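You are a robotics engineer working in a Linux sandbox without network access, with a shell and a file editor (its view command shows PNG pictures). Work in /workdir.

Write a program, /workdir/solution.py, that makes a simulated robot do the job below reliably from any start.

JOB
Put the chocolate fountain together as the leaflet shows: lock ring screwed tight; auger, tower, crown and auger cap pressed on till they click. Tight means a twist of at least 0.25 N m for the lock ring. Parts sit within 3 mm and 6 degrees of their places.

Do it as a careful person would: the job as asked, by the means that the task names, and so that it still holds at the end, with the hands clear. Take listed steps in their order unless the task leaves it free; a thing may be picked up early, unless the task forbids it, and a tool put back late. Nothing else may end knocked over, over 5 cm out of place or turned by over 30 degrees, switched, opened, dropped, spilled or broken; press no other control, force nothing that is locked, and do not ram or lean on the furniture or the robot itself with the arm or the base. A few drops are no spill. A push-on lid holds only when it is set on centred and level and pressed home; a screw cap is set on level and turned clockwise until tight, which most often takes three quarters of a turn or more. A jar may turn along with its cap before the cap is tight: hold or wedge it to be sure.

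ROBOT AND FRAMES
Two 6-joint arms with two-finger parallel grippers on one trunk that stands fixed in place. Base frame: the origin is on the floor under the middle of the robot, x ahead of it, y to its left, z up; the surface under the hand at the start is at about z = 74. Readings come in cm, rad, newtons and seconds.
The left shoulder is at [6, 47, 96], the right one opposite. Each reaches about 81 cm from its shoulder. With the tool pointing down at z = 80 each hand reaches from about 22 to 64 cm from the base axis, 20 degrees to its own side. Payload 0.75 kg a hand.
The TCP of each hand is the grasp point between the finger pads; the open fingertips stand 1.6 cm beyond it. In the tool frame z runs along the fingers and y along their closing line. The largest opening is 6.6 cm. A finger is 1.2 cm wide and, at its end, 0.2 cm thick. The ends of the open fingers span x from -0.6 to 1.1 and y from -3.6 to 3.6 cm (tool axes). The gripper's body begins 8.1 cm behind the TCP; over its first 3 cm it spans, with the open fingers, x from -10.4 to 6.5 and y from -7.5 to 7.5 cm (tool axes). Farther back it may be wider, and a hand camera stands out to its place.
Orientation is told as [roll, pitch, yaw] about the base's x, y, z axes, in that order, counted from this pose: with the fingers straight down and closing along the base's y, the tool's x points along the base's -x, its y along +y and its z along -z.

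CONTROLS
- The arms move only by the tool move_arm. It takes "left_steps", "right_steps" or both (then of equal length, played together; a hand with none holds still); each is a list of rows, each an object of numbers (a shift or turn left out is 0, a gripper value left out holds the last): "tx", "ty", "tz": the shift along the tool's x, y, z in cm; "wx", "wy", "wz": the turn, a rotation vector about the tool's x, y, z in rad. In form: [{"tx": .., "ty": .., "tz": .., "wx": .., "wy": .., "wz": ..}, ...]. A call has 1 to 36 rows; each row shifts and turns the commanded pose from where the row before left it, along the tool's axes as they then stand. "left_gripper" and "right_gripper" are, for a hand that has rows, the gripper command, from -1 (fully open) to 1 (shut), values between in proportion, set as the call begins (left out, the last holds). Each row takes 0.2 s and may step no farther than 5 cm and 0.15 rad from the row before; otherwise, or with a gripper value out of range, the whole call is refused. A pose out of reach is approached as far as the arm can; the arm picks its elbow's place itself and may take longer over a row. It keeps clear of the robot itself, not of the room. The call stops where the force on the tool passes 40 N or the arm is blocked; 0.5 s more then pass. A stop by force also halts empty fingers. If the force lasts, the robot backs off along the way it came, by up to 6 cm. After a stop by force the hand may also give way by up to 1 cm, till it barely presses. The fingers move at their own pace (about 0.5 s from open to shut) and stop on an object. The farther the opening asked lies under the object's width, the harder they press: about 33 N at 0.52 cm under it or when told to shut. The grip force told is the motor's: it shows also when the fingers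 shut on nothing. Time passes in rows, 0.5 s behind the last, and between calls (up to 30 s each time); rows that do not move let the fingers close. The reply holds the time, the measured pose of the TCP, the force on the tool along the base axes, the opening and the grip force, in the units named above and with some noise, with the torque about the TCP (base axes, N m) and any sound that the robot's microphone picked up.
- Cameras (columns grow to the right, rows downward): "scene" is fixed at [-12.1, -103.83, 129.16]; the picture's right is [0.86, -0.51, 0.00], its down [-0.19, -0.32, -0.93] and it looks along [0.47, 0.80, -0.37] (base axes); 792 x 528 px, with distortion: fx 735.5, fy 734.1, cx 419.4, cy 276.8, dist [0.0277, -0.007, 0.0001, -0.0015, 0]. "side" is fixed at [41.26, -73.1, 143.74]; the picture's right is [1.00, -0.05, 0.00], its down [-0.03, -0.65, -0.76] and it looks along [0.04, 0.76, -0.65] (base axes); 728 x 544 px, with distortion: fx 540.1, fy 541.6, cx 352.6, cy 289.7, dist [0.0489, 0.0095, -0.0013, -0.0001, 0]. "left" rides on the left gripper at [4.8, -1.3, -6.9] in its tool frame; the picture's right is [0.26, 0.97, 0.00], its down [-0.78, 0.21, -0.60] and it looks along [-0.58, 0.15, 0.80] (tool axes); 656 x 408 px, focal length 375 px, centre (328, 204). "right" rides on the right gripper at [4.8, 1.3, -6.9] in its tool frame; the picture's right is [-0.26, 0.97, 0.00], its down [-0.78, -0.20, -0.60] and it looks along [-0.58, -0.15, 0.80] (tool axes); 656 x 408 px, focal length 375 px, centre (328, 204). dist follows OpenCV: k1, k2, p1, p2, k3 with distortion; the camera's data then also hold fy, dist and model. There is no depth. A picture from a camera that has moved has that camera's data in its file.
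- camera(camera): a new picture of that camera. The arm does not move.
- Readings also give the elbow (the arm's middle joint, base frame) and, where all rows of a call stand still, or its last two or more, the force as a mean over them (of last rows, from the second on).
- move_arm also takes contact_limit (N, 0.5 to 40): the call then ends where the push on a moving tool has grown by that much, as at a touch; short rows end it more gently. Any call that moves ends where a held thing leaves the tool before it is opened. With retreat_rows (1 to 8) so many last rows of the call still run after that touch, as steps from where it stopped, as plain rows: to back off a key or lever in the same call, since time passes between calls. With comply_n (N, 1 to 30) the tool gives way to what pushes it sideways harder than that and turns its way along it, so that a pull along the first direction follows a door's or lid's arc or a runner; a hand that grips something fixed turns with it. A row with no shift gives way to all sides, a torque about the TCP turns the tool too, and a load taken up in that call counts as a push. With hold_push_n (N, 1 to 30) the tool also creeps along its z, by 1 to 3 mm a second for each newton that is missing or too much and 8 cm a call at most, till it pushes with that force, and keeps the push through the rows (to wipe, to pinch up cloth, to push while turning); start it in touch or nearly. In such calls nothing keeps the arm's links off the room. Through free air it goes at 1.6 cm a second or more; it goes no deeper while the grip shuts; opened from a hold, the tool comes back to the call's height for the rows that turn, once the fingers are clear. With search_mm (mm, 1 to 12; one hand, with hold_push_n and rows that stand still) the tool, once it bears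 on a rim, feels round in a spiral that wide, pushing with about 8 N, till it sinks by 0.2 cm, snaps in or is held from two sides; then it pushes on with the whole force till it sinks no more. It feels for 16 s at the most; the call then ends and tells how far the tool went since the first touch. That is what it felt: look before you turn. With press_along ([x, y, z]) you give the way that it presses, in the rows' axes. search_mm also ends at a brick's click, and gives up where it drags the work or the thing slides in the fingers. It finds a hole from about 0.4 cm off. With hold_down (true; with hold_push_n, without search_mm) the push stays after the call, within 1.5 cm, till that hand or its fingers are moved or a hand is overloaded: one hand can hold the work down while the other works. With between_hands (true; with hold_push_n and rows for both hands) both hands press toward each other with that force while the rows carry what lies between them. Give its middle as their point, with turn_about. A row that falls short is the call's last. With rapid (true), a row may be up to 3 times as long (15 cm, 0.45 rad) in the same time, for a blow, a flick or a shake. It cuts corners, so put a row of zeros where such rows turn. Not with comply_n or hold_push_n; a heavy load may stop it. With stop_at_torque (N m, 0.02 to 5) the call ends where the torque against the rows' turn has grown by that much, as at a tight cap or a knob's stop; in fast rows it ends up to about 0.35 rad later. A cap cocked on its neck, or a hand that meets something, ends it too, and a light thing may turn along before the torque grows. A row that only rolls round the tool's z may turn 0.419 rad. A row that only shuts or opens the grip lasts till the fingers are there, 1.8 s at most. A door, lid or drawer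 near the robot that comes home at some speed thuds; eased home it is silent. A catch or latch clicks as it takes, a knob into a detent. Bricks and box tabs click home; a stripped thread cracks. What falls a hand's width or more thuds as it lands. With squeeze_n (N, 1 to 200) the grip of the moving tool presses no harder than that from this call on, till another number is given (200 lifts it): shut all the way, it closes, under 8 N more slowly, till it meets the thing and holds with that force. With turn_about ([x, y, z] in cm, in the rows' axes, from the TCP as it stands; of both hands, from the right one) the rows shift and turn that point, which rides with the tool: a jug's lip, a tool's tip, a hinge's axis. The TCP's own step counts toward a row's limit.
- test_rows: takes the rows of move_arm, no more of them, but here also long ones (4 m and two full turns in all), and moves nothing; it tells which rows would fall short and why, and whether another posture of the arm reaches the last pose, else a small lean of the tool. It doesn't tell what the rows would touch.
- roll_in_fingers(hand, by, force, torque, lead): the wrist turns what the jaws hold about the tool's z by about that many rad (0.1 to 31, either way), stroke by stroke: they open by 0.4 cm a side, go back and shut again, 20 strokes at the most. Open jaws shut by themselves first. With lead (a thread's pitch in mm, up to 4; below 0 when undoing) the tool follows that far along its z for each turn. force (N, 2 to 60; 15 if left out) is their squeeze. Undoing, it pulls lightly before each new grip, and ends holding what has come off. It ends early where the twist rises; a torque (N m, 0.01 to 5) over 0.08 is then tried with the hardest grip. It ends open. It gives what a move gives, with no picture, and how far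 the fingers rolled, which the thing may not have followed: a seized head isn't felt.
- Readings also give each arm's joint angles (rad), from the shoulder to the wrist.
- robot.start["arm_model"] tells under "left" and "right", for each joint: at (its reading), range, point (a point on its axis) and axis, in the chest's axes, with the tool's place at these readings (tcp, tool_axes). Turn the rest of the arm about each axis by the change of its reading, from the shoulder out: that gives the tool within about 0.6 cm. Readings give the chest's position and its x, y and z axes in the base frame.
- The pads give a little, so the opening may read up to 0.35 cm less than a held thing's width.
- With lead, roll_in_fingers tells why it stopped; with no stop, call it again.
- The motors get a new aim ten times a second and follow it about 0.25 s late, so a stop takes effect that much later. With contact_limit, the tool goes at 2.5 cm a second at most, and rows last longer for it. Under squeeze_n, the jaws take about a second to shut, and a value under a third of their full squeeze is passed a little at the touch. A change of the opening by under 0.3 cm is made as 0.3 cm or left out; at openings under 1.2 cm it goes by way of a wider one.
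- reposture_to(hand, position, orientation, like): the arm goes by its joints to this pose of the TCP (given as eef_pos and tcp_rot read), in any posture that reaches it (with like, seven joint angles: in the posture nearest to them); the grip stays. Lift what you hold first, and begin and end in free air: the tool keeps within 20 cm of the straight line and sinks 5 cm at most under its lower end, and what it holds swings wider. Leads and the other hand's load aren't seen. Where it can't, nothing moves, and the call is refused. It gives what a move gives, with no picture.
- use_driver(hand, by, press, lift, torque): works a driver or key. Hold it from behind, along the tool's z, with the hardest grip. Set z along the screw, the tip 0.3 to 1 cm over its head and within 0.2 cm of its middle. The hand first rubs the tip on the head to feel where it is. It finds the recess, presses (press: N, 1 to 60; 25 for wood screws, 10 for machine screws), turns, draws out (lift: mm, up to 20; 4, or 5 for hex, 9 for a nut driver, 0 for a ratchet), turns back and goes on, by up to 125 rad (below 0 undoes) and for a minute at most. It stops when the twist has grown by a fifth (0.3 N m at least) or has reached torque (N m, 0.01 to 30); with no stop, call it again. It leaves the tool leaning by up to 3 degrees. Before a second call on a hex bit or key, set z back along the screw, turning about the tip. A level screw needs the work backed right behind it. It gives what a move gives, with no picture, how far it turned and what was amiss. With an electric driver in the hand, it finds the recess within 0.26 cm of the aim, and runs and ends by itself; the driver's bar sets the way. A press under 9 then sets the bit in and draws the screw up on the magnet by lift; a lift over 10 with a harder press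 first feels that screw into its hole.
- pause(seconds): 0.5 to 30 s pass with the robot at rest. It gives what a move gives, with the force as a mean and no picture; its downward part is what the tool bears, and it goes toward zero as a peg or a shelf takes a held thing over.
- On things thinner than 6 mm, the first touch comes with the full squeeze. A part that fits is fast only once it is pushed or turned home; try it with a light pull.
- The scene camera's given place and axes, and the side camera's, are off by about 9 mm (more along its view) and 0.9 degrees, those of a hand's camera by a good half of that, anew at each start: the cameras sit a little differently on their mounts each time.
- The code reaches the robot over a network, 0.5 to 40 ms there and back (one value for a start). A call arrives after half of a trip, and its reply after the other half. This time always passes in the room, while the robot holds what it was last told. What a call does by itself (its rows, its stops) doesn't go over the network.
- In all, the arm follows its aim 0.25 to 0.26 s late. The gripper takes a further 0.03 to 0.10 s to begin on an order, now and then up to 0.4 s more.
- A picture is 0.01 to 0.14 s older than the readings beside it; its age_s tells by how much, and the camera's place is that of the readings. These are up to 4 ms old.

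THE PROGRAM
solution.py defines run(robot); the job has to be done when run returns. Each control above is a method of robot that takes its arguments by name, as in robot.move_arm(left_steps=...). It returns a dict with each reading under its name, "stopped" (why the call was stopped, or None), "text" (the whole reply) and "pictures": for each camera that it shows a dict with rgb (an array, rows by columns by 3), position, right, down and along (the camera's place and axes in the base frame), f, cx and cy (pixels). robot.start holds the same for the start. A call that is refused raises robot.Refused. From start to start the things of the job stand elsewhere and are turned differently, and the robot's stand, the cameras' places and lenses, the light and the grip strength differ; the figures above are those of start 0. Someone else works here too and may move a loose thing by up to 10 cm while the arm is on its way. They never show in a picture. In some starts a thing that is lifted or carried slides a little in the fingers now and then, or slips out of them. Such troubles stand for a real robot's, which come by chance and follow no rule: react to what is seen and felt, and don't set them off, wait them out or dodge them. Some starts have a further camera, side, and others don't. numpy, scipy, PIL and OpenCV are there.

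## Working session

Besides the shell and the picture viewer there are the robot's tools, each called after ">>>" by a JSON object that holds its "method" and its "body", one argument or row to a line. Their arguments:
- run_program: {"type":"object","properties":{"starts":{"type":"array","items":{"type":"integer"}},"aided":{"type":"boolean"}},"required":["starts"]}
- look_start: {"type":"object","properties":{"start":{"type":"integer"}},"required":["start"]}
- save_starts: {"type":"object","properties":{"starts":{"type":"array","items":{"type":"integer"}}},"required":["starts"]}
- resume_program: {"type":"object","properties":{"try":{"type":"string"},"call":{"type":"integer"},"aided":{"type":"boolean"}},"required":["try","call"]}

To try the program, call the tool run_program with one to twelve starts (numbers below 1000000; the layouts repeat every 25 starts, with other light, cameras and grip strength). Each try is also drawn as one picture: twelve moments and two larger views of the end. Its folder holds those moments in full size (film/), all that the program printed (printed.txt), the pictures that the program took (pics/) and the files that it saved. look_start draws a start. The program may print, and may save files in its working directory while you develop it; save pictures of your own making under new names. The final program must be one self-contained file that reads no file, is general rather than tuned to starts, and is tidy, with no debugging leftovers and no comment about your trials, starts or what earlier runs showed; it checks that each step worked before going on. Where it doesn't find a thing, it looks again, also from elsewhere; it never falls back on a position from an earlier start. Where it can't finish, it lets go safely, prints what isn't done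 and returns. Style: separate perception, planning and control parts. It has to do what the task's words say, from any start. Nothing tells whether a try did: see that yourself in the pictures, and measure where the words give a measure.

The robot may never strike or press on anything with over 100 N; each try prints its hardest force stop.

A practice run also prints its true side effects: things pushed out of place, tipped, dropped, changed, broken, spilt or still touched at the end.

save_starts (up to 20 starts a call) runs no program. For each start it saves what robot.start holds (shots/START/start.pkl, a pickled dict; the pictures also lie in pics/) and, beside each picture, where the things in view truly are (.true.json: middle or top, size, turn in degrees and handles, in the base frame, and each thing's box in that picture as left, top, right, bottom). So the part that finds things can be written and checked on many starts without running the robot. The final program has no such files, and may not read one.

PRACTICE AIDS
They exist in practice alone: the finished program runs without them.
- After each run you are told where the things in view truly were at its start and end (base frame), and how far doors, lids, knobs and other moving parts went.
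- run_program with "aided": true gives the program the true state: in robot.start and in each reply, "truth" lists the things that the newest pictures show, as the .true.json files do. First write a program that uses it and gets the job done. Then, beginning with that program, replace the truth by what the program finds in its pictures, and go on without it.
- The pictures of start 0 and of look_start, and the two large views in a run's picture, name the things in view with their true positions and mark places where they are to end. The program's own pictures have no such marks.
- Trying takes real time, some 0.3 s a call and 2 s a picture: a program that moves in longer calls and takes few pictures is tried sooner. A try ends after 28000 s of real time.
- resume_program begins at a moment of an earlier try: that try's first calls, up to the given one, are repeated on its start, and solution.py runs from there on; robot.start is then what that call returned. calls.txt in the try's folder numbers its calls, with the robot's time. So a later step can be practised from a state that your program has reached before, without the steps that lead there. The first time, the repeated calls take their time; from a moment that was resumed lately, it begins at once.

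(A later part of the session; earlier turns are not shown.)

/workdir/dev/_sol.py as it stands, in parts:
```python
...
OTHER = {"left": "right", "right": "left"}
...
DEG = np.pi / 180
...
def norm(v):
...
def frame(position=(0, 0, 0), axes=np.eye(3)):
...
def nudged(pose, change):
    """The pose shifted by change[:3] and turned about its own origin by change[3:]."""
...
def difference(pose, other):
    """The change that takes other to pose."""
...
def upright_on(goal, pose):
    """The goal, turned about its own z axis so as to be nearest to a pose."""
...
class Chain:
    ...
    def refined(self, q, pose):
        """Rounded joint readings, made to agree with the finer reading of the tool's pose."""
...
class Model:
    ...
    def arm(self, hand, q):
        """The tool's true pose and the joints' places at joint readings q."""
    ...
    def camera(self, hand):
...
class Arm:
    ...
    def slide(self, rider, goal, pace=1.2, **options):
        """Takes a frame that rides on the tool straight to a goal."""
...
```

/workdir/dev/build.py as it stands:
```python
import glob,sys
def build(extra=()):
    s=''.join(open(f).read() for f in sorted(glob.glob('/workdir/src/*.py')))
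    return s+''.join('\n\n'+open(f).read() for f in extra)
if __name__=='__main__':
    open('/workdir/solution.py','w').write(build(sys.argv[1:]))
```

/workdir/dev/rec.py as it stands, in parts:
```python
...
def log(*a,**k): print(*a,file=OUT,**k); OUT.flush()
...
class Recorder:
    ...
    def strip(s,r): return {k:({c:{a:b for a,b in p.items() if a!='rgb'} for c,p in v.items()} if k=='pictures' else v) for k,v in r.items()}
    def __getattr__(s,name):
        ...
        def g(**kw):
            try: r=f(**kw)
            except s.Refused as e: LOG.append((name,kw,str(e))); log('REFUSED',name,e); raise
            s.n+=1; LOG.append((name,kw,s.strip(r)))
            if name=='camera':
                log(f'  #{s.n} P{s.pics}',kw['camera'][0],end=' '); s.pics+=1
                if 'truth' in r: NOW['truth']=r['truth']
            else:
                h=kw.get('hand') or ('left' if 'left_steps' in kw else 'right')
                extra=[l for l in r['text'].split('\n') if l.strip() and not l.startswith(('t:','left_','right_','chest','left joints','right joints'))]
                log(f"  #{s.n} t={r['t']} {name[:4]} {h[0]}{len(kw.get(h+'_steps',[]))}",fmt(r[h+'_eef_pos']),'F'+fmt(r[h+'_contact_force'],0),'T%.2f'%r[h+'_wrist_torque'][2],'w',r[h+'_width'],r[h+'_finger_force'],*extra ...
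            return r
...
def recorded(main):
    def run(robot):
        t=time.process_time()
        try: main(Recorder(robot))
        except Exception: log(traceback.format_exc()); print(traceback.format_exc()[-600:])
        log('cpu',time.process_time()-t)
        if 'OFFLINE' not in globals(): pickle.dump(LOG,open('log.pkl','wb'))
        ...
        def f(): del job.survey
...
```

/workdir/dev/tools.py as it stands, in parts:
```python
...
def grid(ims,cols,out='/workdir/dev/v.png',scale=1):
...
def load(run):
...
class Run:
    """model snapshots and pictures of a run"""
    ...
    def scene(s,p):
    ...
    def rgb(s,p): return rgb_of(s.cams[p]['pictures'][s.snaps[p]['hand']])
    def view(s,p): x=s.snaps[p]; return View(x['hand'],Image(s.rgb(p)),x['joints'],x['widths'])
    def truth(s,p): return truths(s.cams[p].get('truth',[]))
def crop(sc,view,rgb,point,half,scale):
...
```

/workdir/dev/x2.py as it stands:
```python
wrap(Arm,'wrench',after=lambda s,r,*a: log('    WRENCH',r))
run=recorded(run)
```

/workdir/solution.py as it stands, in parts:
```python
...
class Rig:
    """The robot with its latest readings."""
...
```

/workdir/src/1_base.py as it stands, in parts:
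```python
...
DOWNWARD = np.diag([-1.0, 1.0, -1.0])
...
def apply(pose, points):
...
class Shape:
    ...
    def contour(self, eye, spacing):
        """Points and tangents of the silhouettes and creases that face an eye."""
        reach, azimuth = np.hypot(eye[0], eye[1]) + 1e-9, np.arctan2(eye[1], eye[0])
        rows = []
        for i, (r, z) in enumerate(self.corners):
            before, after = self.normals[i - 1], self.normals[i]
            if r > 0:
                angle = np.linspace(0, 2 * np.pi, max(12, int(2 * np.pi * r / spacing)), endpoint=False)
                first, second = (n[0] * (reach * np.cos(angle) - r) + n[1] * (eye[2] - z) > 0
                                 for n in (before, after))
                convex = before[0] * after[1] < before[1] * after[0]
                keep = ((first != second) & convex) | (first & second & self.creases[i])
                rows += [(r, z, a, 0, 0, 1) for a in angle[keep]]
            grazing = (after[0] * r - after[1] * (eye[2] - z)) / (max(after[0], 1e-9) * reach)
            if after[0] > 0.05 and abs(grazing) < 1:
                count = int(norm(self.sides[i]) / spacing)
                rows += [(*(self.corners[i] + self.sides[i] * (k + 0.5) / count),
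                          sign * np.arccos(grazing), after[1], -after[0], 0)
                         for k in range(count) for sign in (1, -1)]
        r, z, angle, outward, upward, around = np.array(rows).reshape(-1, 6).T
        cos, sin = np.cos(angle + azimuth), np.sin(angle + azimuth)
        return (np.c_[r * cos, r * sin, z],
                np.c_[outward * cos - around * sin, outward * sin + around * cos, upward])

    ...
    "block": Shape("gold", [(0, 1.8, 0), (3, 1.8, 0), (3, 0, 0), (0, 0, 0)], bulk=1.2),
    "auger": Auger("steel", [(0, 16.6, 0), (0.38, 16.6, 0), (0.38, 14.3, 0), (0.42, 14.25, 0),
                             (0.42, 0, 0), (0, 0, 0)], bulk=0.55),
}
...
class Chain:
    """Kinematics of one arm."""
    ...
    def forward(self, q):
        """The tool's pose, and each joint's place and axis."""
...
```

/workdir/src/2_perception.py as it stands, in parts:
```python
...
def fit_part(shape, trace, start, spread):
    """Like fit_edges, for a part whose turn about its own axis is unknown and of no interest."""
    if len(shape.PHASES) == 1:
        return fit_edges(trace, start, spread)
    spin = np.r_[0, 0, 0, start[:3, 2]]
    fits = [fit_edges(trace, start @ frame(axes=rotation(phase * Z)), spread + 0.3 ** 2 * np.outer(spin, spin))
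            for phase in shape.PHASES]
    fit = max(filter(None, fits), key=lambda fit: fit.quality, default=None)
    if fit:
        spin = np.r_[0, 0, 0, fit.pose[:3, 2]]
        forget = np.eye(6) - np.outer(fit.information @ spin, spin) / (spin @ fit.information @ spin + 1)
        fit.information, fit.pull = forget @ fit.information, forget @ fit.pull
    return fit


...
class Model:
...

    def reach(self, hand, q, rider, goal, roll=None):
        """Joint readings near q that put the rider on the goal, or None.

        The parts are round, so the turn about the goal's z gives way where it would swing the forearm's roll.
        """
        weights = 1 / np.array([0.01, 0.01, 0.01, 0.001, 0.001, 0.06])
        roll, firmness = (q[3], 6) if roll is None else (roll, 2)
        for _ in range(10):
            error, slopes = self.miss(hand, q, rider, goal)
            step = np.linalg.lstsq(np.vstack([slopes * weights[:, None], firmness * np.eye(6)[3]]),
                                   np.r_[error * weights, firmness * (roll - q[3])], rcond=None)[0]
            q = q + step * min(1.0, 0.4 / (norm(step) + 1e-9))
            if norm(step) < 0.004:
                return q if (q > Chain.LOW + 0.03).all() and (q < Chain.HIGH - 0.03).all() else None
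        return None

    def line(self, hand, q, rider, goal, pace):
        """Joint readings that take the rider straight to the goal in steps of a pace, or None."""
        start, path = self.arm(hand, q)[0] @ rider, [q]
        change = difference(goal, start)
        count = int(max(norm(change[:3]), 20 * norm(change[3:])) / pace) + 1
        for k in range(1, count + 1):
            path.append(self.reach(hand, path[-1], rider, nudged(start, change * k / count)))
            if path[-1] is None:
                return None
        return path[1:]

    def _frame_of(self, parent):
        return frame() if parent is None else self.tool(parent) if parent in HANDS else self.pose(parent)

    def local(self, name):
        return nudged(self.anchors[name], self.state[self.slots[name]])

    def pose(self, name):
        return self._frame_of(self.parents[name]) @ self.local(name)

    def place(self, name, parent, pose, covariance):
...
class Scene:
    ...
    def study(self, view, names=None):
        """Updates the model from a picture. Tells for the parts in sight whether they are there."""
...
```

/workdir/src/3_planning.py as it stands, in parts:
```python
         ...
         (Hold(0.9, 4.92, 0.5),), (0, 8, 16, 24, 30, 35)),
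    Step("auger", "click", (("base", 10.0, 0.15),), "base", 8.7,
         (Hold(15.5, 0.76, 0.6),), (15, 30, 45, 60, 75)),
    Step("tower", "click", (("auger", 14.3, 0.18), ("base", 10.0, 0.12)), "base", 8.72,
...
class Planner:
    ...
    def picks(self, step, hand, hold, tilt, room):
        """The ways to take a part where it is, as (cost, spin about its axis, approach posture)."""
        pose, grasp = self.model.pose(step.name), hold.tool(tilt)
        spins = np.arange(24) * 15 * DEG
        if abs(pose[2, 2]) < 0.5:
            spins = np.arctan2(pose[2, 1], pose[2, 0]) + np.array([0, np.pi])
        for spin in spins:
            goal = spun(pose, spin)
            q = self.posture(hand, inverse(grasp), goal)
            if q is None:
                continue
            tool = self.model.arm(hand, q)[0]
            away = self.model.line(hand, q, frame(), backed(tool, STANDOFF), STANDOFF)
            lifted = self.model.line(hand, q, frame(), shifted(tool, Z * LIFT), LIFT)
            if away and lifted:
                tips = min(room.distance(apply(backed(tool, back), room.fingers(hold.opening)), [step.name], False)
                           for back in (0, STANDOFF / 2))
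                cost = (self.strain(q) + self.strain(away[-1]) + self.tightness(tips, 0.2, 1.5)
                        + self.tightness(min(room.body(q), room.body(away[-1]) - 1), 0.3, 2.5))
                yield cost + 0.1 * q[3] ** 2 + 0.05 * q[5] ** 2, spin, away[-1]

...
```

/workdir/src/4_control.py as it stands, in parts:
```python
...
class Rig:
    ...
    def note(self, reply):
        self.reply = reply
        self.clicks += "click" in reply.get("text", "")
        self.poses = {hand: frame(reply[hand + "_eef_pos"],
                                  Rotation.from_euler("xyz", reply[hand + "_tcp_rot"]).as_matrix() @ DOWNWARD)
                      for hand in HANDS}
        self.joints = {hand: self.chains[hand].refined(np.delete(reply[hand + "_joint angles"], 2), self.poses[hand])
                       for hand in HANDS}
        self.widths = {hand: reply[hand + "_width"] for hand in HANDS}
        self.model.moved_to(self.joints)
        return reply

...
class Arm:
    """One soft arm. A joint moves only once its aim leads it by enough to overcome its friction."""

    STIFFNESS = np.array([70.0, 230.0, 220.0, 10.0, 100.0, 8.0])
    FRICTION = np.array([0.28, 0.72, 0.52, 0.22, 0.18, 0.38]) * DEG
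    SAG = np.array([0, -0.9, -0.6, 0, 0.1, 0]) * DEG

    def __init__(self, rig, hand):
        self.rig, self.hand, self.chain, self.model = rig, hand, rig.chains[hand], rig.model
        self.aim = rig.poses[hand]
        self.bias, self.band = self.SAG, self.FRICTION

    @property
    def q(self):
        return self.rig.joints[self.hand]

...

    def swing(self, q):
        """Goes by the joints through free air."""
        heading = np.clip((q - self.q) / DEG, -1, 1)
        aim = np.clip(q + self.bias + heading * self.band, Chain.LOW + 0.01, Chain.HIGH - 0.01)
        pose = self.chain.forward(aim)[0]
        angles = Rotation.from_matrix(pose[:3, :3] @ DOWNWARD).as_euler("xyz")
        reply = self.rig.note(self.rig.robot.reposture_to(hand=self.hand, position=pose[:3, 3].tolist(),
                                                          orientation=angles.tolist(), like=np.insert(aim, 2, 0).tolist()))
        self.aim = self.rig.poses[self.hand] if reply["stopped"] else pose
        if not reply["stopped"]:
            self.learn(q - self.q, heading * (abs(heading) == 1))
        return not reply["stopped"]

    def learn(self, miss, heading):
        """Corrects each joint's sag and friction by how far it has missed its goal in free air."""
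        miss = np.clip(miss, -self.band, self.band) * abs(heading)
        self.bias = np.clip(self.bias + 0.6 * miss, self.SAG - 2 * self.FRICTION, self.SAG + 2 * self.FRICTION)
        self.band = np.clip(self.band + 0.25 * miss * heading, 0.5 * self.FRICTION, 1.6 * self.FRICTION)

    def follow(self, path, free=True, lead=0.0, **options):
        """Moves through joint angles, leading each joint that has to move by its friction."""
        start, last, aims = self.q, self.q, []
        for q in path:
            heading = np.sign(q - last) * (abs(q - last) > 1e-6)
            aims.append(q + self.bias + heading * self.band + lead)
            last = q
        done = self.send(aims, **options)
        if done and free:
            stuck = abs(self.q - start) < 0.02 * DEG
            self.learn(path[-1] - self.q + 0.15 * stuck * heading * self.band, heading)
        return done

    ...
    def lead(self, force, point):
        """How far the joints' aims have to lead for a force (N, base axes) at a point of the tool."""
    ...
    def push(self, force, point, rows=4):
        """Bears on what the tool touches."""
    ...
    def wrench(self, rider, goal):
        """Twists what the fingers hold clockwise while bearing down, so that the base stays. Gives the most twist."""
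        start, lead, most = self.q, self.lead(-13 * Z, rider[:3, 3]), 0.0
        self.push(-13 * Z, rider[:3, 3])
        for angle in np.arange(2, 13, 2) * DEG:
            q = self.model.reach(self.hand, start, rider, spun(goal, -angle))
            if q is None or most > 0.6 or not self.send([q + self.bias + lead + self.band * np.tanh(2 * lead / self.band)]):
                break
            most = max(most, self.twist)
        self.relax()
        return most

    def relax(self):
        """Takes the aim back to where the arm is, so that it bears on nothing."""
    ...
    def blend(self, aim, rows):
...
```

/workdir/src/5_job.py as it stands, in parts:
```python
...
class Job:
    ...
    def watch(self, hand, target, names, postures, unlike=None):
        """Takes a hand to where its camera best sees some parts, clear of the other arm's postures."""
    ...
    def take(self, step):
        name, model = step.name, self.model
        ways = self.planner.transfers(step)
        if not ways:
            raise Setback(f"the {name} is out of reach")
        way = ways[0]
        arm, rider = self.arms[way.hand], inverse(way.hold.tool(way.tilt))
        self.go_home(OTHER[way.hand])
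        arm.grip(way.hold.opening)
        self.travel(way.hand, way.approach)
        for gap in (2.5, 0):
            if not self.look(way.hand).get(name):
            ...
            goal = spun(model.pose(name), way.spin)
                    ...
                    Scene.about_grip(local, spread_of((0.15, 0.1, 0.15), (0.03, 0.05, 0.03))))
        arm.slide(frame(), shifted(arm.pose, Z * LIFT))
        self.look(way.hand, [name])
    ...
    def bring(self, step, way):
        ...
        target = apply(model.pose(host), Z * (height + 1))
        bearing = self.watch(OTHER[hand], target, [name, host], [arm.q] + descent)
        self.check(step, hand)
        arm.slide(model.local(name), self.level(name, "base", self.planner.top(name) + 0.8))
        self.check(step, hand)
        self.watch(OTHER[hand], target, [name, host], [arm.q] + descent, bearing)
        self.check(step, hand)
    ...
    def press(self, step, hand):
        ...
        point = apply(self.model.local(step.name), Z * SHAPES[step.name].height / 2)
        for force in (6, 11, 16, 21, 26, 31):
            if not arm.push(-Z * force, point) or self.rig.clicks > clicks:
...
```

View /workdir/dev/v.png

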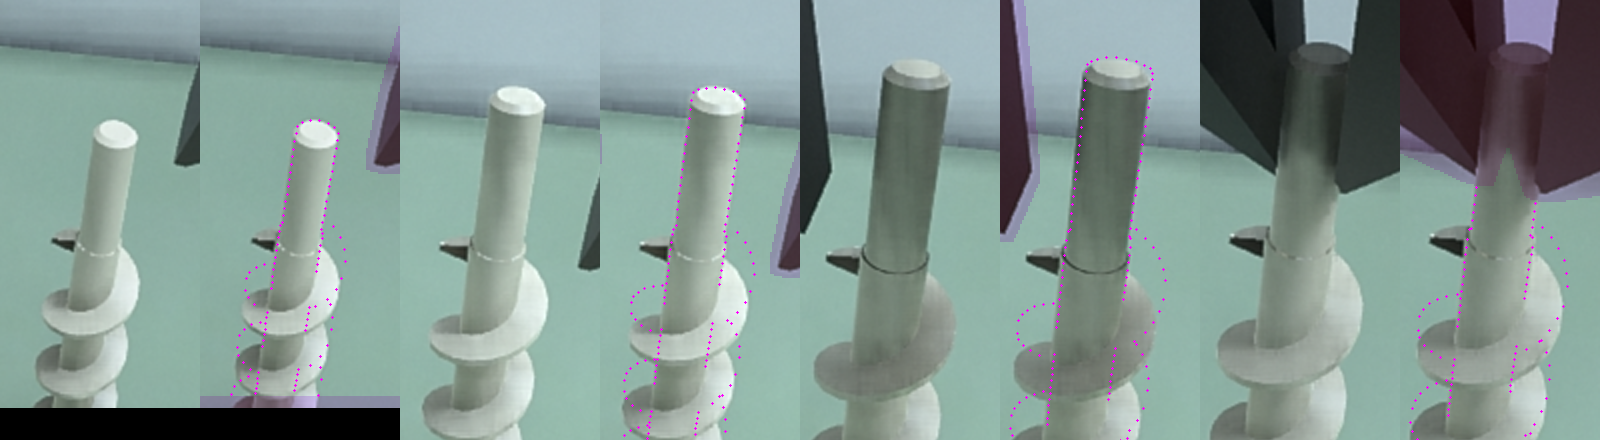

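```bash
cd /workdir/dev; python - <<'E'
p='/workdir/src/1_base.py'; s=open(p).read()
s=s.replace('''[(0, 16.6, 0), (0.38, 16.6, 0), (0.38, 14.3, 0), (0.42, 14.25, 0),
                             (0.42, 0, 0), (0, 0, 0)]''','''[(0, 16.6, 0), (0.28, 16.6, 0), (0.38, 16.5, 0), (0.38, 14.3, 0), (0.42, 14, 0),
                             (0.42, 1.8, 0), (0.45, 1.4, 0), (0.45, 0.06, 0), (0.39, 0, 0), (0, 0, 0)]''')
s=s.replace("max(12, int(2 * np.pi * r / spacing))","max(20, int(2 * np.pi * r / spacing))")
open(p,'w').write(s)
p='/workdir/src/2_perception.py'; s=open(p).read()
s=s.replace("(spin @ fit.information @ spin + 1)","(spin @ fit.information @ spin + 1e-6)")
open(p,'w').write(s)
E
cat > t5.py <<'E'
from tools import *
R=Run('016_start0'); ims=[]
sc=R.scene(35)
for p in range(35,58):
    v=R.view(p); sc.study(v,R.snaps[p]['names']); m=sc.model; T=R.truth(p)
    a=m.pose('auger'); print('| P',p,v.hand[0],a[:3,3]-m.pose('base')[:3,3],np.degrees(a[:2,2]),(T['auger'][:3,3]-T['base'][:3,3]) if 'base' in T and 'auger' in T else '')
    if p in (37,41,43): ims+=crop(sc,v,R.rgb(p),apply(sc.model.pose('auger'),Z*2),(45,80),3)
grid(ims,6)
E
python t5.py | cut -c1-170; tail -3 ../runs/016_start0/calls.txt
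cat > x4.py <<'E'
def main(robot):
    import pickle,base64,zlib
    rig=Rig.__new__(Rig); ch=Chain('right',START); q0=np.delete(robot.start['right_joint angles'],2); log(np.degrees(q0))
    def go(q,tag):
        pose=ch.forward(q)[0]; ang=Rotation.from_matrix(pose[:3,:3]@DOWNWARD).as_euler('xyz')
        try: r=robot.reposture_to(hand='right',position=pose[:3,3].tolist(),orientation=ang.tolist(),like=np.insert(q,2,0).tolist()); log(tag,np.degrees(q),'->',np.degrees(np.delete(r['right_joint angles'],2))); return True
        except robot.Refused: log(tag,'refused',np.degrees(q),pose[:3,3]); return False
    g=np.radians([52,4,99,-40,-4,-141.])
    for u in np.linspace(0,1,6): log(ch.forward(q0+u*(g-q0))[0][:3,3])
    up=q0+np.radians([0,-15,-5,0,0,0]); go(up,'up')
    for tag,q in (('goal',g),('q5+',g+np.radians([0,0,0,0,14,0])),('q5-',g+np.radians([0,0,0,0,-14,0])),('noroll',np.radians([52,4,99,-6,-4,10]))):
        if go(q,tag): go(up,'back')
    for u in np.linspace(0,1,5)[1:]: go(up+u*(g-up),'part')
run=recorded(main)
E
python - <<'E'
import pickle
from build import build
st=pickle.load(open('/workdir/runs/016_start0/state_tower.pkl','rb'))['start']
open('/workdir/solution.py','w').write(build(['/workdir/dev/rec.py'])+'\nSTART=%r\n'%{k:st[k] for k in ('chest position','arm_model')}+open('x4.py').read())
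E
```

```text
auger:0.85/98 | P 35 l [14.98 31.86  5.83] [-0.64 -0.38] [14.7 31.8  5.8]
auger:0.83/98 | P 36 l [-0.15 -0.39 13.64] [0.06 0.28] [-0.4  -0.41 13.6 ]
base:0.87/83 basin:0.92/308 lock ring:0.84/86 auger:0.73/204 | P 37 r [-0.27 -0.24 13.68] [ 0.57 -0.11] [-0.4  -0.41 13.6 ]
auger:0.86/98 | P 38 l [-0.15  0.03 10.96] [ 0.71 -0.2 ] [-0.2  -0.11 10.9 ]
base:0.93/82 basin:0.92/303 lock ring:0.82/84 auger:0.80/205 | P 39 r [-0.17  0.04 10.9 ] [ 0.7  -0.19] [-0.2  -0.11 10.9 ]
auger:0.85/99 | P 40 l [-0.14  0.07 10.91] [ 0.67 -0.15] [-0.2  -0.11 10.9 ]
base:0.73/73 basin:0.94/366 lock ring:0.90/121 auger:0.71/242 | P 41 r [-0.18  0.04 10.91] [ 0.76 -0.06] [-0.2  -0.11 10.9 ]
auger:0.84/100 | P 42 l [-0.14 -0.05 10.5 ] [0.14 0.15] [-0.1  0.  10.5]
base:0.57/72 basin:0.89/365 lock ring:0.93/122 auger:0.70/246 | P 43 r [ 0.02 -0.05 10.33] [-0.22  0.02] [ 0.   0.1 10.5]
auger:0.79/97 | P 44 l [ 0.33 -0.81  9.84] [-0.41  2.32] [-0.09 -0.62 10.01]
base:0.58/52 basin:0.88/366 lock ring:0.92/122 auger:0.69/255 | P 45 r [-0.09 -0.35  9.99] [0.61 1.22] [-0.09 -0.62 10.01]
auger:0.77/104 | P 46 l [ 0.69 -0.84  9.72] [-1.76  1.23] [ 0.1 -0.7 10. ]
base:0.59/54 basin:0.90/367 lock ring:0.91/121 auger:0.68/256 | P 47 r [ 0.03 -0.25  9.95] [ 0.66 -0.72] [ 0.1 -0.7 10. ]
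auger:0.76/107 | P 48 l [ 0.33 -0.62  9.97] [-1.76  2.71] [-0.42 -0.6  10.01]
base:0.68/56 basin:0.91/366 lock ring:0.93/121 auger:0.70/249 | P 49 r [ 0.1  -0.55  9.88] [-1.27  2.53] [-0.42 -0.5  10.01]
auger:0.81/104 | P 50 l [ 0.13 -0.21  9.85] [0.   0.03] [ 0.19 -0.4  10.  ]
base:0.72/61 basin:0.88/366 lock ring:0.92/121 auger:0.72/249 | P 51 r [ 0.38 -0.25 10.04] [-0.81  0.31] [ 0.19 -0.4  10.  ]
basin:0.88/67 auger:0.80/93 | P 52 l [-0.03 -0.05  8.28] [ 0.6  -0.41] [-0.11 -0.2   8.7 ]
base:0.60/63 basin:0.90/369 lock ring:0.93/121 auger:0.79/239 | P 53 r [-0.22  0.54  8.33] [ 0.73 -2.06] [-0.11 -0.2   8.7 ]
basin:0.82/67 auger:0.81/96 | P 54 l [-0.04  0.    8.27] [-0.11  0.32] [0.  0.  8.6]
base:0.68/63 basin:0.89/370 lock ring:0.92/121 auger:0.75/235 | P 55 r [-0.04  0.02  8.3 ] [-0.04  0.31] [0.  0.  8.6]
auger:0.34/151 | P 56 l [-2.11  1.87 14.53] [-1.12  1.55] [0.  0.  8.6]
base:0.59/75 basin:0.89/375 lock ring:0.90/121 auger:0.33/171 | P 57 r [-2.11  1.87 14.53] [-1.13  1.55] [0.  0.  8.6]
348 394.6 s move_arm
349 396.2 s move_arm
350 396.2 s camera
```

>>> {"method": "resume_program", "body": {
  "try": "016_start0",
  "call": 350
}}

```text
start 0: the program ran to its end; ended at 405 s after 10 calls; force stops 1, the hardest at 40 N; side effects: cf tower is still touched; picture: runs/017_start0/film.png
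truly, at the start (base frame, cm): fountain base middle [46.5, 5.0, 79.0], turned -90.0 degrees; fountain basin middle [39.7, 26.5, 76.0], turned -85.0 degrees; sealing ring middle [65.2, 22.1, 74.4], turned 129.0 degrees; large tier middle [36.8, -15.9, 75.8], turned 98.0 degrees; medium tier middle [52.9, -12.1, 75.5], turned -83.0 degrees; small tier middle [33.9, -33.1, 75.3], turned -45.0 degrees; lock ring middle [47.6, 48.0, 74.7], turned -170.0 degrees; auger middle [61.3, 36.9, 82.8], turned 74.0 degrees; fountain tower middle [46.5, -34.2, 76.2], turned -166.0 degrees; fountain crown middle [65.4, -32.5, 75.3], turned -178.0 degrees; auger cap middle [53.7, 20.4, 74.9], turned 37.0 degrees; auger block middle [61.3, 36.9, 74.9], turned -106.0 degrees
truly, at the end (base frame, cm): fountain base middle [46.5, 5.0, 79.0], turned -89.0 degrees; fountain basin middle [46.5, 4.9, 82.2], turned -101.0 degrees; sealing ring middle [46.5, 5.0, 81.0], turned 95.0 degrees; large tier middle [36.8, -15.9, 75.8], turned 98.0 degrees; medium tier middle [52.9, -12.1, 75.5], turned -83.0 degrees; small tier middle [33.9, -33.1, 75.3], turned -45.0 degrees; lock ring middle [46.5, 5.0, 82.1], turned 139.0 degrees; auger middle [46.5, 5.0, 90.9], turned 42.0 degrees; fountain tower middle [42.0, -1.5, 113.2], turned -127.0 degrees; fountain crown middle [65.4, -32.5, 75.3], turned -178.0 degrees; fountain leaflet middle [73.8, -5.9, 87.3], turned -85.0 degrees
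```

```bash
cd /workdir/dev; cat ../runs/017_start0/log.txt | cut -c1-200;  cat > t5.py <<'E'
from tools import *
R=Run('016_start0'); ims=[]
sc=R.scene(35)
for p in range(35,44):
    v=R.view(p); sc.study(v,R.snaps[p]['names']); m=sc.model; T=R.truth(p)
    if p in (41,43): ims+=crop(sc,v,R.rgb(p),apply(sc.model.pose('base'),Z*10),(50,60),4)
grid(ims,4)
E
python t5.py >/dev/null
```

```text
[ 18.22  19.08 117.69  -3.72  21.31   7.10]
[ 47.42 -33.87  82.03]
[ 50.10 -27.64  87.36]
[ 50.88 -20.68  93.61]
[ 49.50 -13.59 100.53]
[ 45.92  -7.03 107.87]
[ 40.33  -1.61 115.32]
  #1 t=397.2 repo r0 (51.33 -32.66 94.93) F(0 1 -5) T0.01 w 4.1 32.9 stops so far: 1, the hardest at 40 N
up [ 18.22   4.08 112.69  -3.72  21.31   7.10] -> [ 18.22   5.67 113.79  -4.01  21.77   7.39]
REFUSED reposture_to it found no way there; nothing moved
goal refused [  52.00    4.00   99.00  -40.00   -4.00 -141.00] [ 40.33  -1.61 115.32]
REFUSED reposture_to it found no way there; nothing moved
q5+ refused [  52.00    4.00   99.00  -40.00   10.00 -141.00] [ 42.13  -4.39 111.75]
REFUSED reposture_to it found no way there; nothing moved
q5- refused [  52.00    4.00   99.00  -40.00  -18.00 -141.00] [ 37.86   0.22 119.10]
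  #2 t=398.7 repo r0 (41.15 -1.86 112.61) F(-1 0 -4) T0.00 w 4.1 32.7 stops so far: 1, the hardest at 40 N
noroll [52.00  4.00 99.00 -6.00 -4.00 10.00] -> [ 52.02   5.67 100.38  -5.39  -3.38   9.28]
  #3 t=400.1 repo r0 (51.82 -32.31 95.98) F(5 3 -2) T-0.08 w 4.1 33.3 stops so far: 1, the hardest at 40 N
back [ 18.22   4.08 112.69  -3.72  21.31   7.10] -> [ 18.28   5.33 112.87  -3.61  21.31   6.88]
  #4 t=401.3 repo r0 (52.10 -25.47 99.30) F(0 -1 -4) T-0.10 w 4.1 33.2 stops so far: 1, the hardest at 40 N
part [ 26.67   4.06 109.26 -12.79  14.99 -29.92] -> [ 26.41   5.39 110.29 -12.72  15.53 -29.28]
  #5 t=402.5 repo r0 (50.60 -17.27 103.59) F(0 -0 -4) T-0.06 w 4.1 33.3 stops so far: 1, the hardest at 40 N
part [ 35.11   4.04 105.84 -21.86   8.66 -66.95] -> [ 34.89   5.39 106.91 -21.20   9.40 -67.61]
  #6 t=403.7 repo r0 (46.85 -9.12 108.00) F(0 -1 -4) T-0.07 w 4.1 32.8 stops so far: 1, the hardest at 40 N
part [  43.56    4.02  102.42  -30.93    2.33 -103.97] -> [ 43.49   5.50 103.71 -36.21   3.09 -98.32]
  #7 t=404.9 repo r0 (40.75 -1.63 112.36) F(2 1 -4) T-0.12 w 4.1 33.2 stops so far: 1, the hardest at 40 N
part [  52.00    4.00   99.00  -40.00   -4.00 -141.00] -> [  51.80    5.67  100.21  -45.78   -3.21 -134.82]
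cpu 0.03183139200000007
```

View /workdir/dev/v.png

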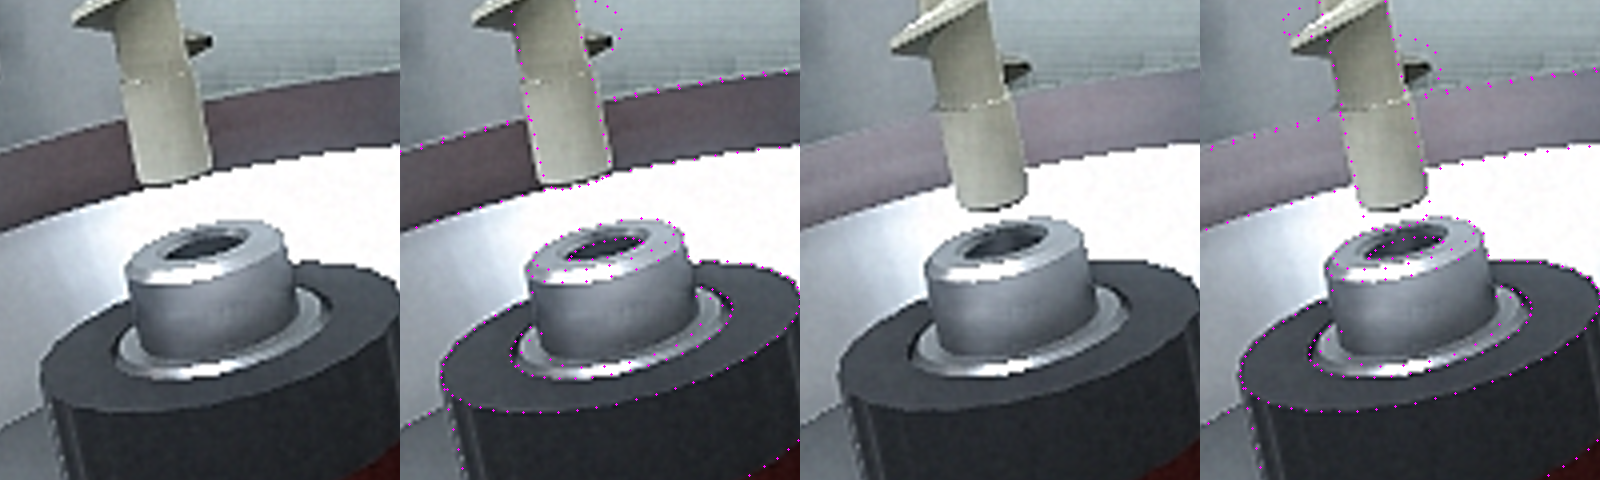

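```bash
cd /workdir/dev; python - <<'E'
p='/workdir/src/4_control.py'; s=open(p).read()
a=s.index("    def swing(self, q):"); b=s.index("    def follow(")
s=s[:a]+'''    def swing(self, q):
        """Goes by the joints through free air, in halves where the robot finds no way for the whole."""
        heading = np.clip((q - self.q) / DEG, -1, 1)
        aim = np.clip(q + self.bias + heading * self.band, Chain.LOW + 0.01, Chain.HIGH - 0.01)
        pose = self.chain.forward(aim)[0]
        angles = Rotation.from_matrix(pose[:3, :3] @ DOWNWARD).as_euler("xyz")
        try:
            reply = self.rig.note(self.rig.robot.reposture_to(
                hand=self.hand, position=pose[:3, 3].tolist(), orientation=angles.tolist(),
                like=np.insert(aim, 2, 0).tolist()))
        except self.rig.robot.Refused:
            return abs(q - self.q).max() > 15 * DEG and self.swing((self.q + q) / 2) and self.swing(q)
        self.aim = self.rig.poses[self.hand] if reply["stopped"] else pose
        if not reply["stopped"]:
            self.learn(q - self.q, heading * (abs(heading) == 1))
        return not reply["stopped"]

    def learn(self, miss, heading):
        """Corrects each joint's sag and friction by how far it has missed its goal in free air."""
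        miss = np.clip(miss, -self.band, self.band) * abs(heading)
        if abs(self.q[4]) < 15 * DEG:  # the two roll joints are in line and stand in for each other
            miss[[3, 5]] = 0
        self.bias = np.clip(self.bias + 0.6 * miss, self.SAG - self.SAG_RANGE, self.SAG + self.SAG_RANGE)
        self.band = np.clip(self.band + 0.25 * miss * heading, 0.5 * self.FRICTION, 1.6 * self.FRICTION)

'''+s[b:]
s=s.replace('''    SAG = np.array([0, -0.9, -0.6, 0, 0.1, 0]) * DEG
''','''    SAG = np.array([0, -0.9, -0.6, 0, 0.1, 0]) * DEG
    SAG_RANGE = np.array([0.3, 1.5, 1.1, 0.5, 0.4, 0.15]) * DEG
''')
s=s.replace('''        self.clicks += "click" in reply.get("text", "")''','''        self.clicks += any(sound in reply.get("text", "").partition("heard")[2] for sound in ("click", "snap"))''')
s=s.replace('''        start, lead, most = self.q, self.lead(-13 * Z, rider[:3, 3]), 0.0
        self.push(-13 * Z, rider[:3, 3])''','''        start, lead, most = self.q, self.lead(-10 * Z, rider[:3, 3]), 0.0
        self.push(-10 * Z, rider[:3, 3])''')
s=s.replace('''            most = max(most, self.twist)
        self.relax()
''','''            most = max(most, self.twist)
        self.blend(self.q + self.bias + (self.chain.refined(self.q, self.aim) - self.q) * [0, 0, 0, 0, 0, 0.5], 3)
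''')
open(p,'w').write(s)
p='/workdir/src/3_planning.py'; s=open(p).read()
s=s.replace('"base", 8.7,\n','"base", 8.6,\n')
open(p,'w').write(s)
p='/workdir/src/5_job.py'; s=open(p).read()
s=s.replace("for force in (6, 11, 16, 21, 26, 31):","for force in (6, 11, 16, 21, 26):")
s=s.replace('''        bearing = self.watch(OTHER[hand], target, [name, host], [arm.q] + descent)
''','''        heading = np.arctan2(*(target - self.model.camera(hand)[:3, 3])[1::-1])
        self.watch(OTHER[hand], target, [name, host], [arm.q] + descent, heading + np.pi / 2)
''').replace("[arm.q] + descent, bearing)","[arm.q] + descent, heading)")
open(p,'w').write(s)
p='rec.py'; s=open(p).read()
s=s.replace("""if l.strip() and not l.startswith(('t:',""","""if l.strip() and not l.startswith(('stops so far','t:',""")
s=s.replace("except Exception: log(traceback.format_exc()); print(traceback.format_exc()[-600:])","except Exception: log(''.join(l+'\\n' for l in traceback.format_exc().split('\\n') if l.strip(' ~^') and ', in g' not in l and 'r=f(' not in l)); print(traceback.format_exc()[-100:])")
open(p,'w').write(s)
E
python resume.py 016_start0 auger x2.py
cat > show.sh <<'E'
#!/bin/bash
# show.sh RUN from-pattern [to-pattern]: the log without pictures and small moves
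sed -n "/$2/,/${3:-^cpu}/p" /workdir/runs/$1/log.txt | grep -v "^  #[0-9]* t=[0-9.]* move [lr]1 .*[0-9]$" | grep -v "^  #[0-9]* P.*[0-9] $" | cut -c1-${W:-150}
E
chmod +x show.sh
```

```text
309.9 
254 309.9 s move_arm
255 309.9 s camera
256 310.1 s camera
```

>>> {"method": "resume_program", "body": {
  "try": "016_start0",
  "call": 256,
  "aided": true
}}

```text
start 0: the program ran to its end; ended at 382 s after 75 calls; force stops 0; side effects: cf tower is still touched; picture: runs/018_start0/film.png
truly, at the start (base frame, cm): fountain base middle [46.5, 5.0, 79.0], turned -90.0 degrees; fountain basin middle [39.7, 26.5, 76.0], turned -85.0 degrees; sealing ring middle [65.2, 22.1, 74.4], turned 129.0 degrees; large tier middle [36.8, -15.9, 75.8], turned 98.0 degrees; medium tier middle [52.9, -12.1, 75.5], turned -83.0 degrees; small tier middle [33.9, -33.1, 75.3], turned -45.0 degrees; lock ring middle [47.6, 48.0, 74.7], turned -170.0 degrees; auger middle [61.3, 36.9, 82.8], turned 74.0 degrees; fountain tower middle [46.5, -34.2, 76.2], turned -166.0 degrees; fountain crown middle [65.4, -32.5, 75.3], turned -178.0 degrees; auger cap middle [53.7, 20.4, 74.9], turned 37.0 degrees; auger block middle [61.3, 36.9, 74.9], turned -106.0 degrees
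truly, at the end (base frame, cm): fountain base middle [46.5, 5.0, 79.0], turned -89.0 degrees; fountain basin middle [46.5, 4.9, 82.2], turned -101.0 degrees; sealing ring middle [46.5, 5.0, 81.0], turned 95.0 degrees; large tier middle [36.8, -15.9, 75.8], turned 98.0 degrees; medium tier middle [52.9, -12.1, 75.5], turned -83.0 degrees; small tier middle [33.9, -33.1, 75.3], turned -45.0 degrees; lock ring middle [46.5, 5.0, 82.1], turned 139.0 degrees; auger middle [46.5, 5.0, 90.9], turned 46.0 degrees; fountain tower middle [46.7, 4.7, 108.7], turned -127.0 degrees; fountain crown middle [65.4, -32.5, 75.3], turned -178.0 degrees; fountain leaflet middle [73.8, -5.9, 87.3], turned -85.0 degrees
                    ~~~~~~~~^~~~~~~~~
TypeError: can only concatenate list (not "NoneType") to list
```

```bash
cd /workdir/dev; ./show.sh 018_start0 "thread auger" | head -120
```

```text
== thread auger left base 10.0 0.15
    > auger mid(-0.12 -0.17 10.30) foot(-0.19 -0.19) lean(0.5 0.1) TRUE(-0.1 -0.2 10.3) tilt 0 yaw 47.0 baseyaw -89.0
    settled True (0.07 0.03 0.11) (0.1 -0.4) q (46 25 69 -1 55 5)
    > auger mid(-0.02 -0.03 10.26) foot(-0.08 -0.01) lean(0.4 -0.1) TRUE(0.0 -0.1 10.2) tilt 0 yaw 47.0 baseyaw -89.0
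    settled True (0.02 0.01 0.08) (-0.1 -0.2) q (46 25 69 -0 55 5)
  #46 t=355.3 move l4 (46.43 5.18 100.04) F(3 -2 2) T0.04 w 0.65 32.5
    > auger mid(-0.02 -0.06 9.34) foot(-0.04 -0.06) lean(0.1 0.0) TRUE(0.0 -0.1 9.3) tilt 0 yaw 47.0 baseyaw -89.0
  #49 t=357.1 move l2 (46.60 5.13 99.37) F(2 -2 8) T-0.07 w 0.65 32.8
== press auger left
  #50 t=358.4 move l4 (46.62 5.15 99.34) F(4 -3 14) T-0.02 w 0.65 33.1
  #51 t=359.8 move l4 (46.55 5.15 99.26) F(-1 -1 17) T-0.02 w 0.65 33.0 heard: snap
  #52 t=361.0 move l3 (46.49 5.20 99.28) F(1 -2 0) T0.00 w 0.65 33.5
  #54 P17 r base:0.79/75 basin:0.90/307 lock ring:0.84/94 auger:0.81/200 (disturbed) 
    > auger mid(0.06 0.07 8.63) foot(0.07 0.22) lean(-0.1 -1.1) TRUE(0.0 -0.1 8.6) tilt 0 yaw 46.0 baseyaw -89.0
== let_go auger
  #56 t=364.2 move l5 (44.15 7.35 104.49) F(6 -6 0) T0.07 w 2.75 0.1
    > auger mid(0.01 0.10 8.67) foot(0.02 0.14) lean(-0.1 -0.3) TRUE(0.0 0.0 8.6) tilt 0 yaw 46.0 baseyaw -89.0
== mount tower
== take tower
  #59 t=367.4 repo l0 (27.79 39.75 106.35) F(4 -2 2) T0.04 w 2.75 0.0
  #61 t=369.7 repo r0 (45.58 -34.49 82.90) F(0 -0 2) T0.06 w 6.19 0.0
  #63 t=371.2 move r4 (46.92 -33.94 79.68) F(-5 -3 3) T0.02 w 6.19 0.1
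  #65 t=372.5 move r3 (47.52 -33.85 77.12) F(-6 -1 3) T-0.01 w 6.19 0.2
    settled True (0.03 -0.00 0.07) (-0.2 0.1) q (18 27 118 -5 13 8)
  #68 t=375.6 move r5 (47.46 -33.84 81.88) F(-1 0 -4) T-0.03 w 4.07 32.5
    took right tilt -75 cost 0.9 local (0.11 -0.00 -0.18 173.11 0.23 -45.79)
== bring tower
REFUSED reposture_to it found no way there; nothing moved
  #70 t=378.2 repo r0 (50.66 -17.27 96.05) F(6 6 -2) T-0.07 w 4.07 33.0
REFUSED reposture_to it found no way there; nothing moved
  #71 t=379.4 repo r0 (46.96 -8.90 103.51) F(2 0 -4) T-0.13 w 4.07 33.4
  #72 t=380.6 repo r0 (40.61 -1.62 112.06) F(1 -1 -3) T-0.02 w 4.07 32.8
  #73 t=381.7 repo r0 (45.60 4.58 107.93) F(-3 -7 -2) T-0.02 w 4.07 32.9
Traceback (most recent call last):
  File "solution.py", line 1761, in run
    try: main(Recorder(robot))
  File "solution.py", line 1703, in run
    Job(robot).run()
  File "solution.py", line 1699, in run
    self.mount(step)
  File "solution.py", line 1788, in <lambda>
    Job.mount=lambda s,step,*a: f(s,step,*a) if names.index(step.name)>=names.index(first) else True
  File "solution.py", line 1683, in mount
    self.bring(step, way)
  File "solution.py", line 1621, in bring
    self.watch(OTHER[hand], target, [name, host], [arm.q] + descent, heading + np.pi / 2)
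TypeError: can only concatenate list (not "NoneType") to list

cpu 14.516961644999999
```

```bash
cd /workdir/dev; python - <<'E'
p='/workdir/src/2_perception.py'; s=open(p).read()
a=s.index("    def reach(self"); b=s.index("    def _frame_of(")
s=s[:a]+'''    def reach(self, hand, q, rider, goal, roll=None):
        """Joint readings near q that put the rider, or else the tool itself, on the goal; None if there are none.

        With the wrist nearly straight, small turns would swing the forearm's roll wildly. So the tool's axes
        give way a little, and a part, being round, gives way about its own axis.
        """
        weights = 1 / np.array([0.01] * 3 + ([0.04] * 3 if rider is None else [0.001, 0.001, 0.06]))
        roll, firmness = (q[3], 6) if roll is None else (roll, 2)
        for attempt in range(14):
            error, slopes = self.miss(hand, q, frame() if rider is None else rider, goal)
            if attempt > 5:
                roll, firmness = q[3], 100
            step = np.linalg.lstsq(np.vstack([slopes * weights[:, None], firmness * np.eye(6)[3]]),
                                   np.r_[error * weights, firmness * (roll - q[3])], rcond=None)[0]
            q = q + step * min(1.0, 0.4 / (norm(step) + 1e-9))
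            if norm(step) < 0.004:
                within = (q > Chain.LOW + 0.03).all() and (q < Chain.HIGH - 0.03).all()
                return q if within and norm(error[:3]) < 0.4 and norm(error[3:5]) < 0.1 else None
        return None

    def line(self, hand, q, rider, goal, pace):
        """Joint readings that take the rider, or else the tool, straight to the goal in steps of a pace, or None."""
        def pose(q):
            return self.arm(hand, q)[0] @ (frame() if rider is None else rider)

        start, path = pose(q), [q]
        change = difference(goal, start)
        count = int(max(norm(change[:3]), 20 * norm(change[3:])) / pace) + 1
        for k in range(1, count + 1):
            waypoint = upright_on(nudged(start, change * k / count), nudged(pose(path[-1]), change / count))
            path.append(self.reach(hand, path[-1], rider, waypoint))
            if path[-1] is None:
                return None
        return path[1:]

'''+s[b:]
open(p,'w').write(s)
for p in ('/workdir/src/3_planning.py','/workdir/src/5_job.py'):
    s=open(p).read()
    s=s.replace("(hand, q, frame(), ","(hand, q, None, ").replace("arm.slide(frame(), ","arm.slide(None, ")
    open(p,'w').write(s)
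E
grep -n "frame()," ../src/3_planning.py ../src/5_job.py; python resume.py 018_start0 tower x2.py
```

```text
../src/3_planning.py:148:        return self.posture(hand, frame(), frame([x, y, TABLE + 32], leaning(azimuth * DEG, tilt * DEG)))
364.2 
312 364.2 s move_arm
313 364.2 s camera
314 364.5 s camera
```

>>> {"method": "resume_program", "body": {
  "try": "018_start0",
  "call": 314,
  "aided": true
}}

```text
start 0: the program ran to its end; ended at 718 s after 418 calls; force stops 0; side effects: none; picture: runs/019_start0/film.png
truly, at the start (base frame, cm): fountain base middle [46.5, 5.0, 79.0], turned -90.0 degrees; fountain basin middle [39.7, 26.5, 76.0], turned -85.0 degrees; sealing ring middle [65.2, 22.1, 74.4], turned 129.0 degrees; large tier middle [36.8, -15.9, 75.8], turned 98.0 degrees; medium tier middle [52.9, -12.1, 75.5], turned -83.0 degrees; small tier middle [33.9, -33.1, 75.3], turned -45.0 degrees; lock ring middle [47.6, 48.0, 74.7], turned -170.0 degrees; auger middle [61.3, 36.9, 82.8], turned 74.0 degrees; fountain tower middle [46.5, -34.2, 76.2], turned -166.0 degrees; fountain crown middle [65.4, -32.5, 75.3], turned -178.0 degrees; auger cap middle [53.7, 20.4, 74.9], turned 37.0 degrees; auger block middle [61.3, 36.9, 74.9], turned -106.0 degrees
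truly, at the end (base frame, cm): fountain base middle [46.5, 5.0, 79.0], turned -89.0 degrees; fountain basin middle [46.5, 4.9, 82.2], turned -101.0 degrees; sealing ring middle [46.5, 5.0, 81.0], turned 96.0 degrees; large tier middle [46.5, 4.9, 86.5], turned 73.0 degrees; medium tier middle [46.5, 5.1, 90.2], turned -61.0 degrees; small tier middle [46.5, 5.1, 93.7], turned 97.0 degrees; lock ring middle [46.5, 5.0, 82.1], turned 139.0 degrees; auger middle [46.5, 5.0, 90.9], turned 46.0 degrees; fountain tower middle [46.5, 5.0, 89.6], turned -135.0 degrees; fountain crown middle [46.5, 5.0, 96.7], turned -137.0 degrees; auger cap middle [46.5, 5.0, 99.1], turned 50.0 degrees; fountain leaflet middle [73.8, -5.9, 87.3], turned -85.0 degrees
```

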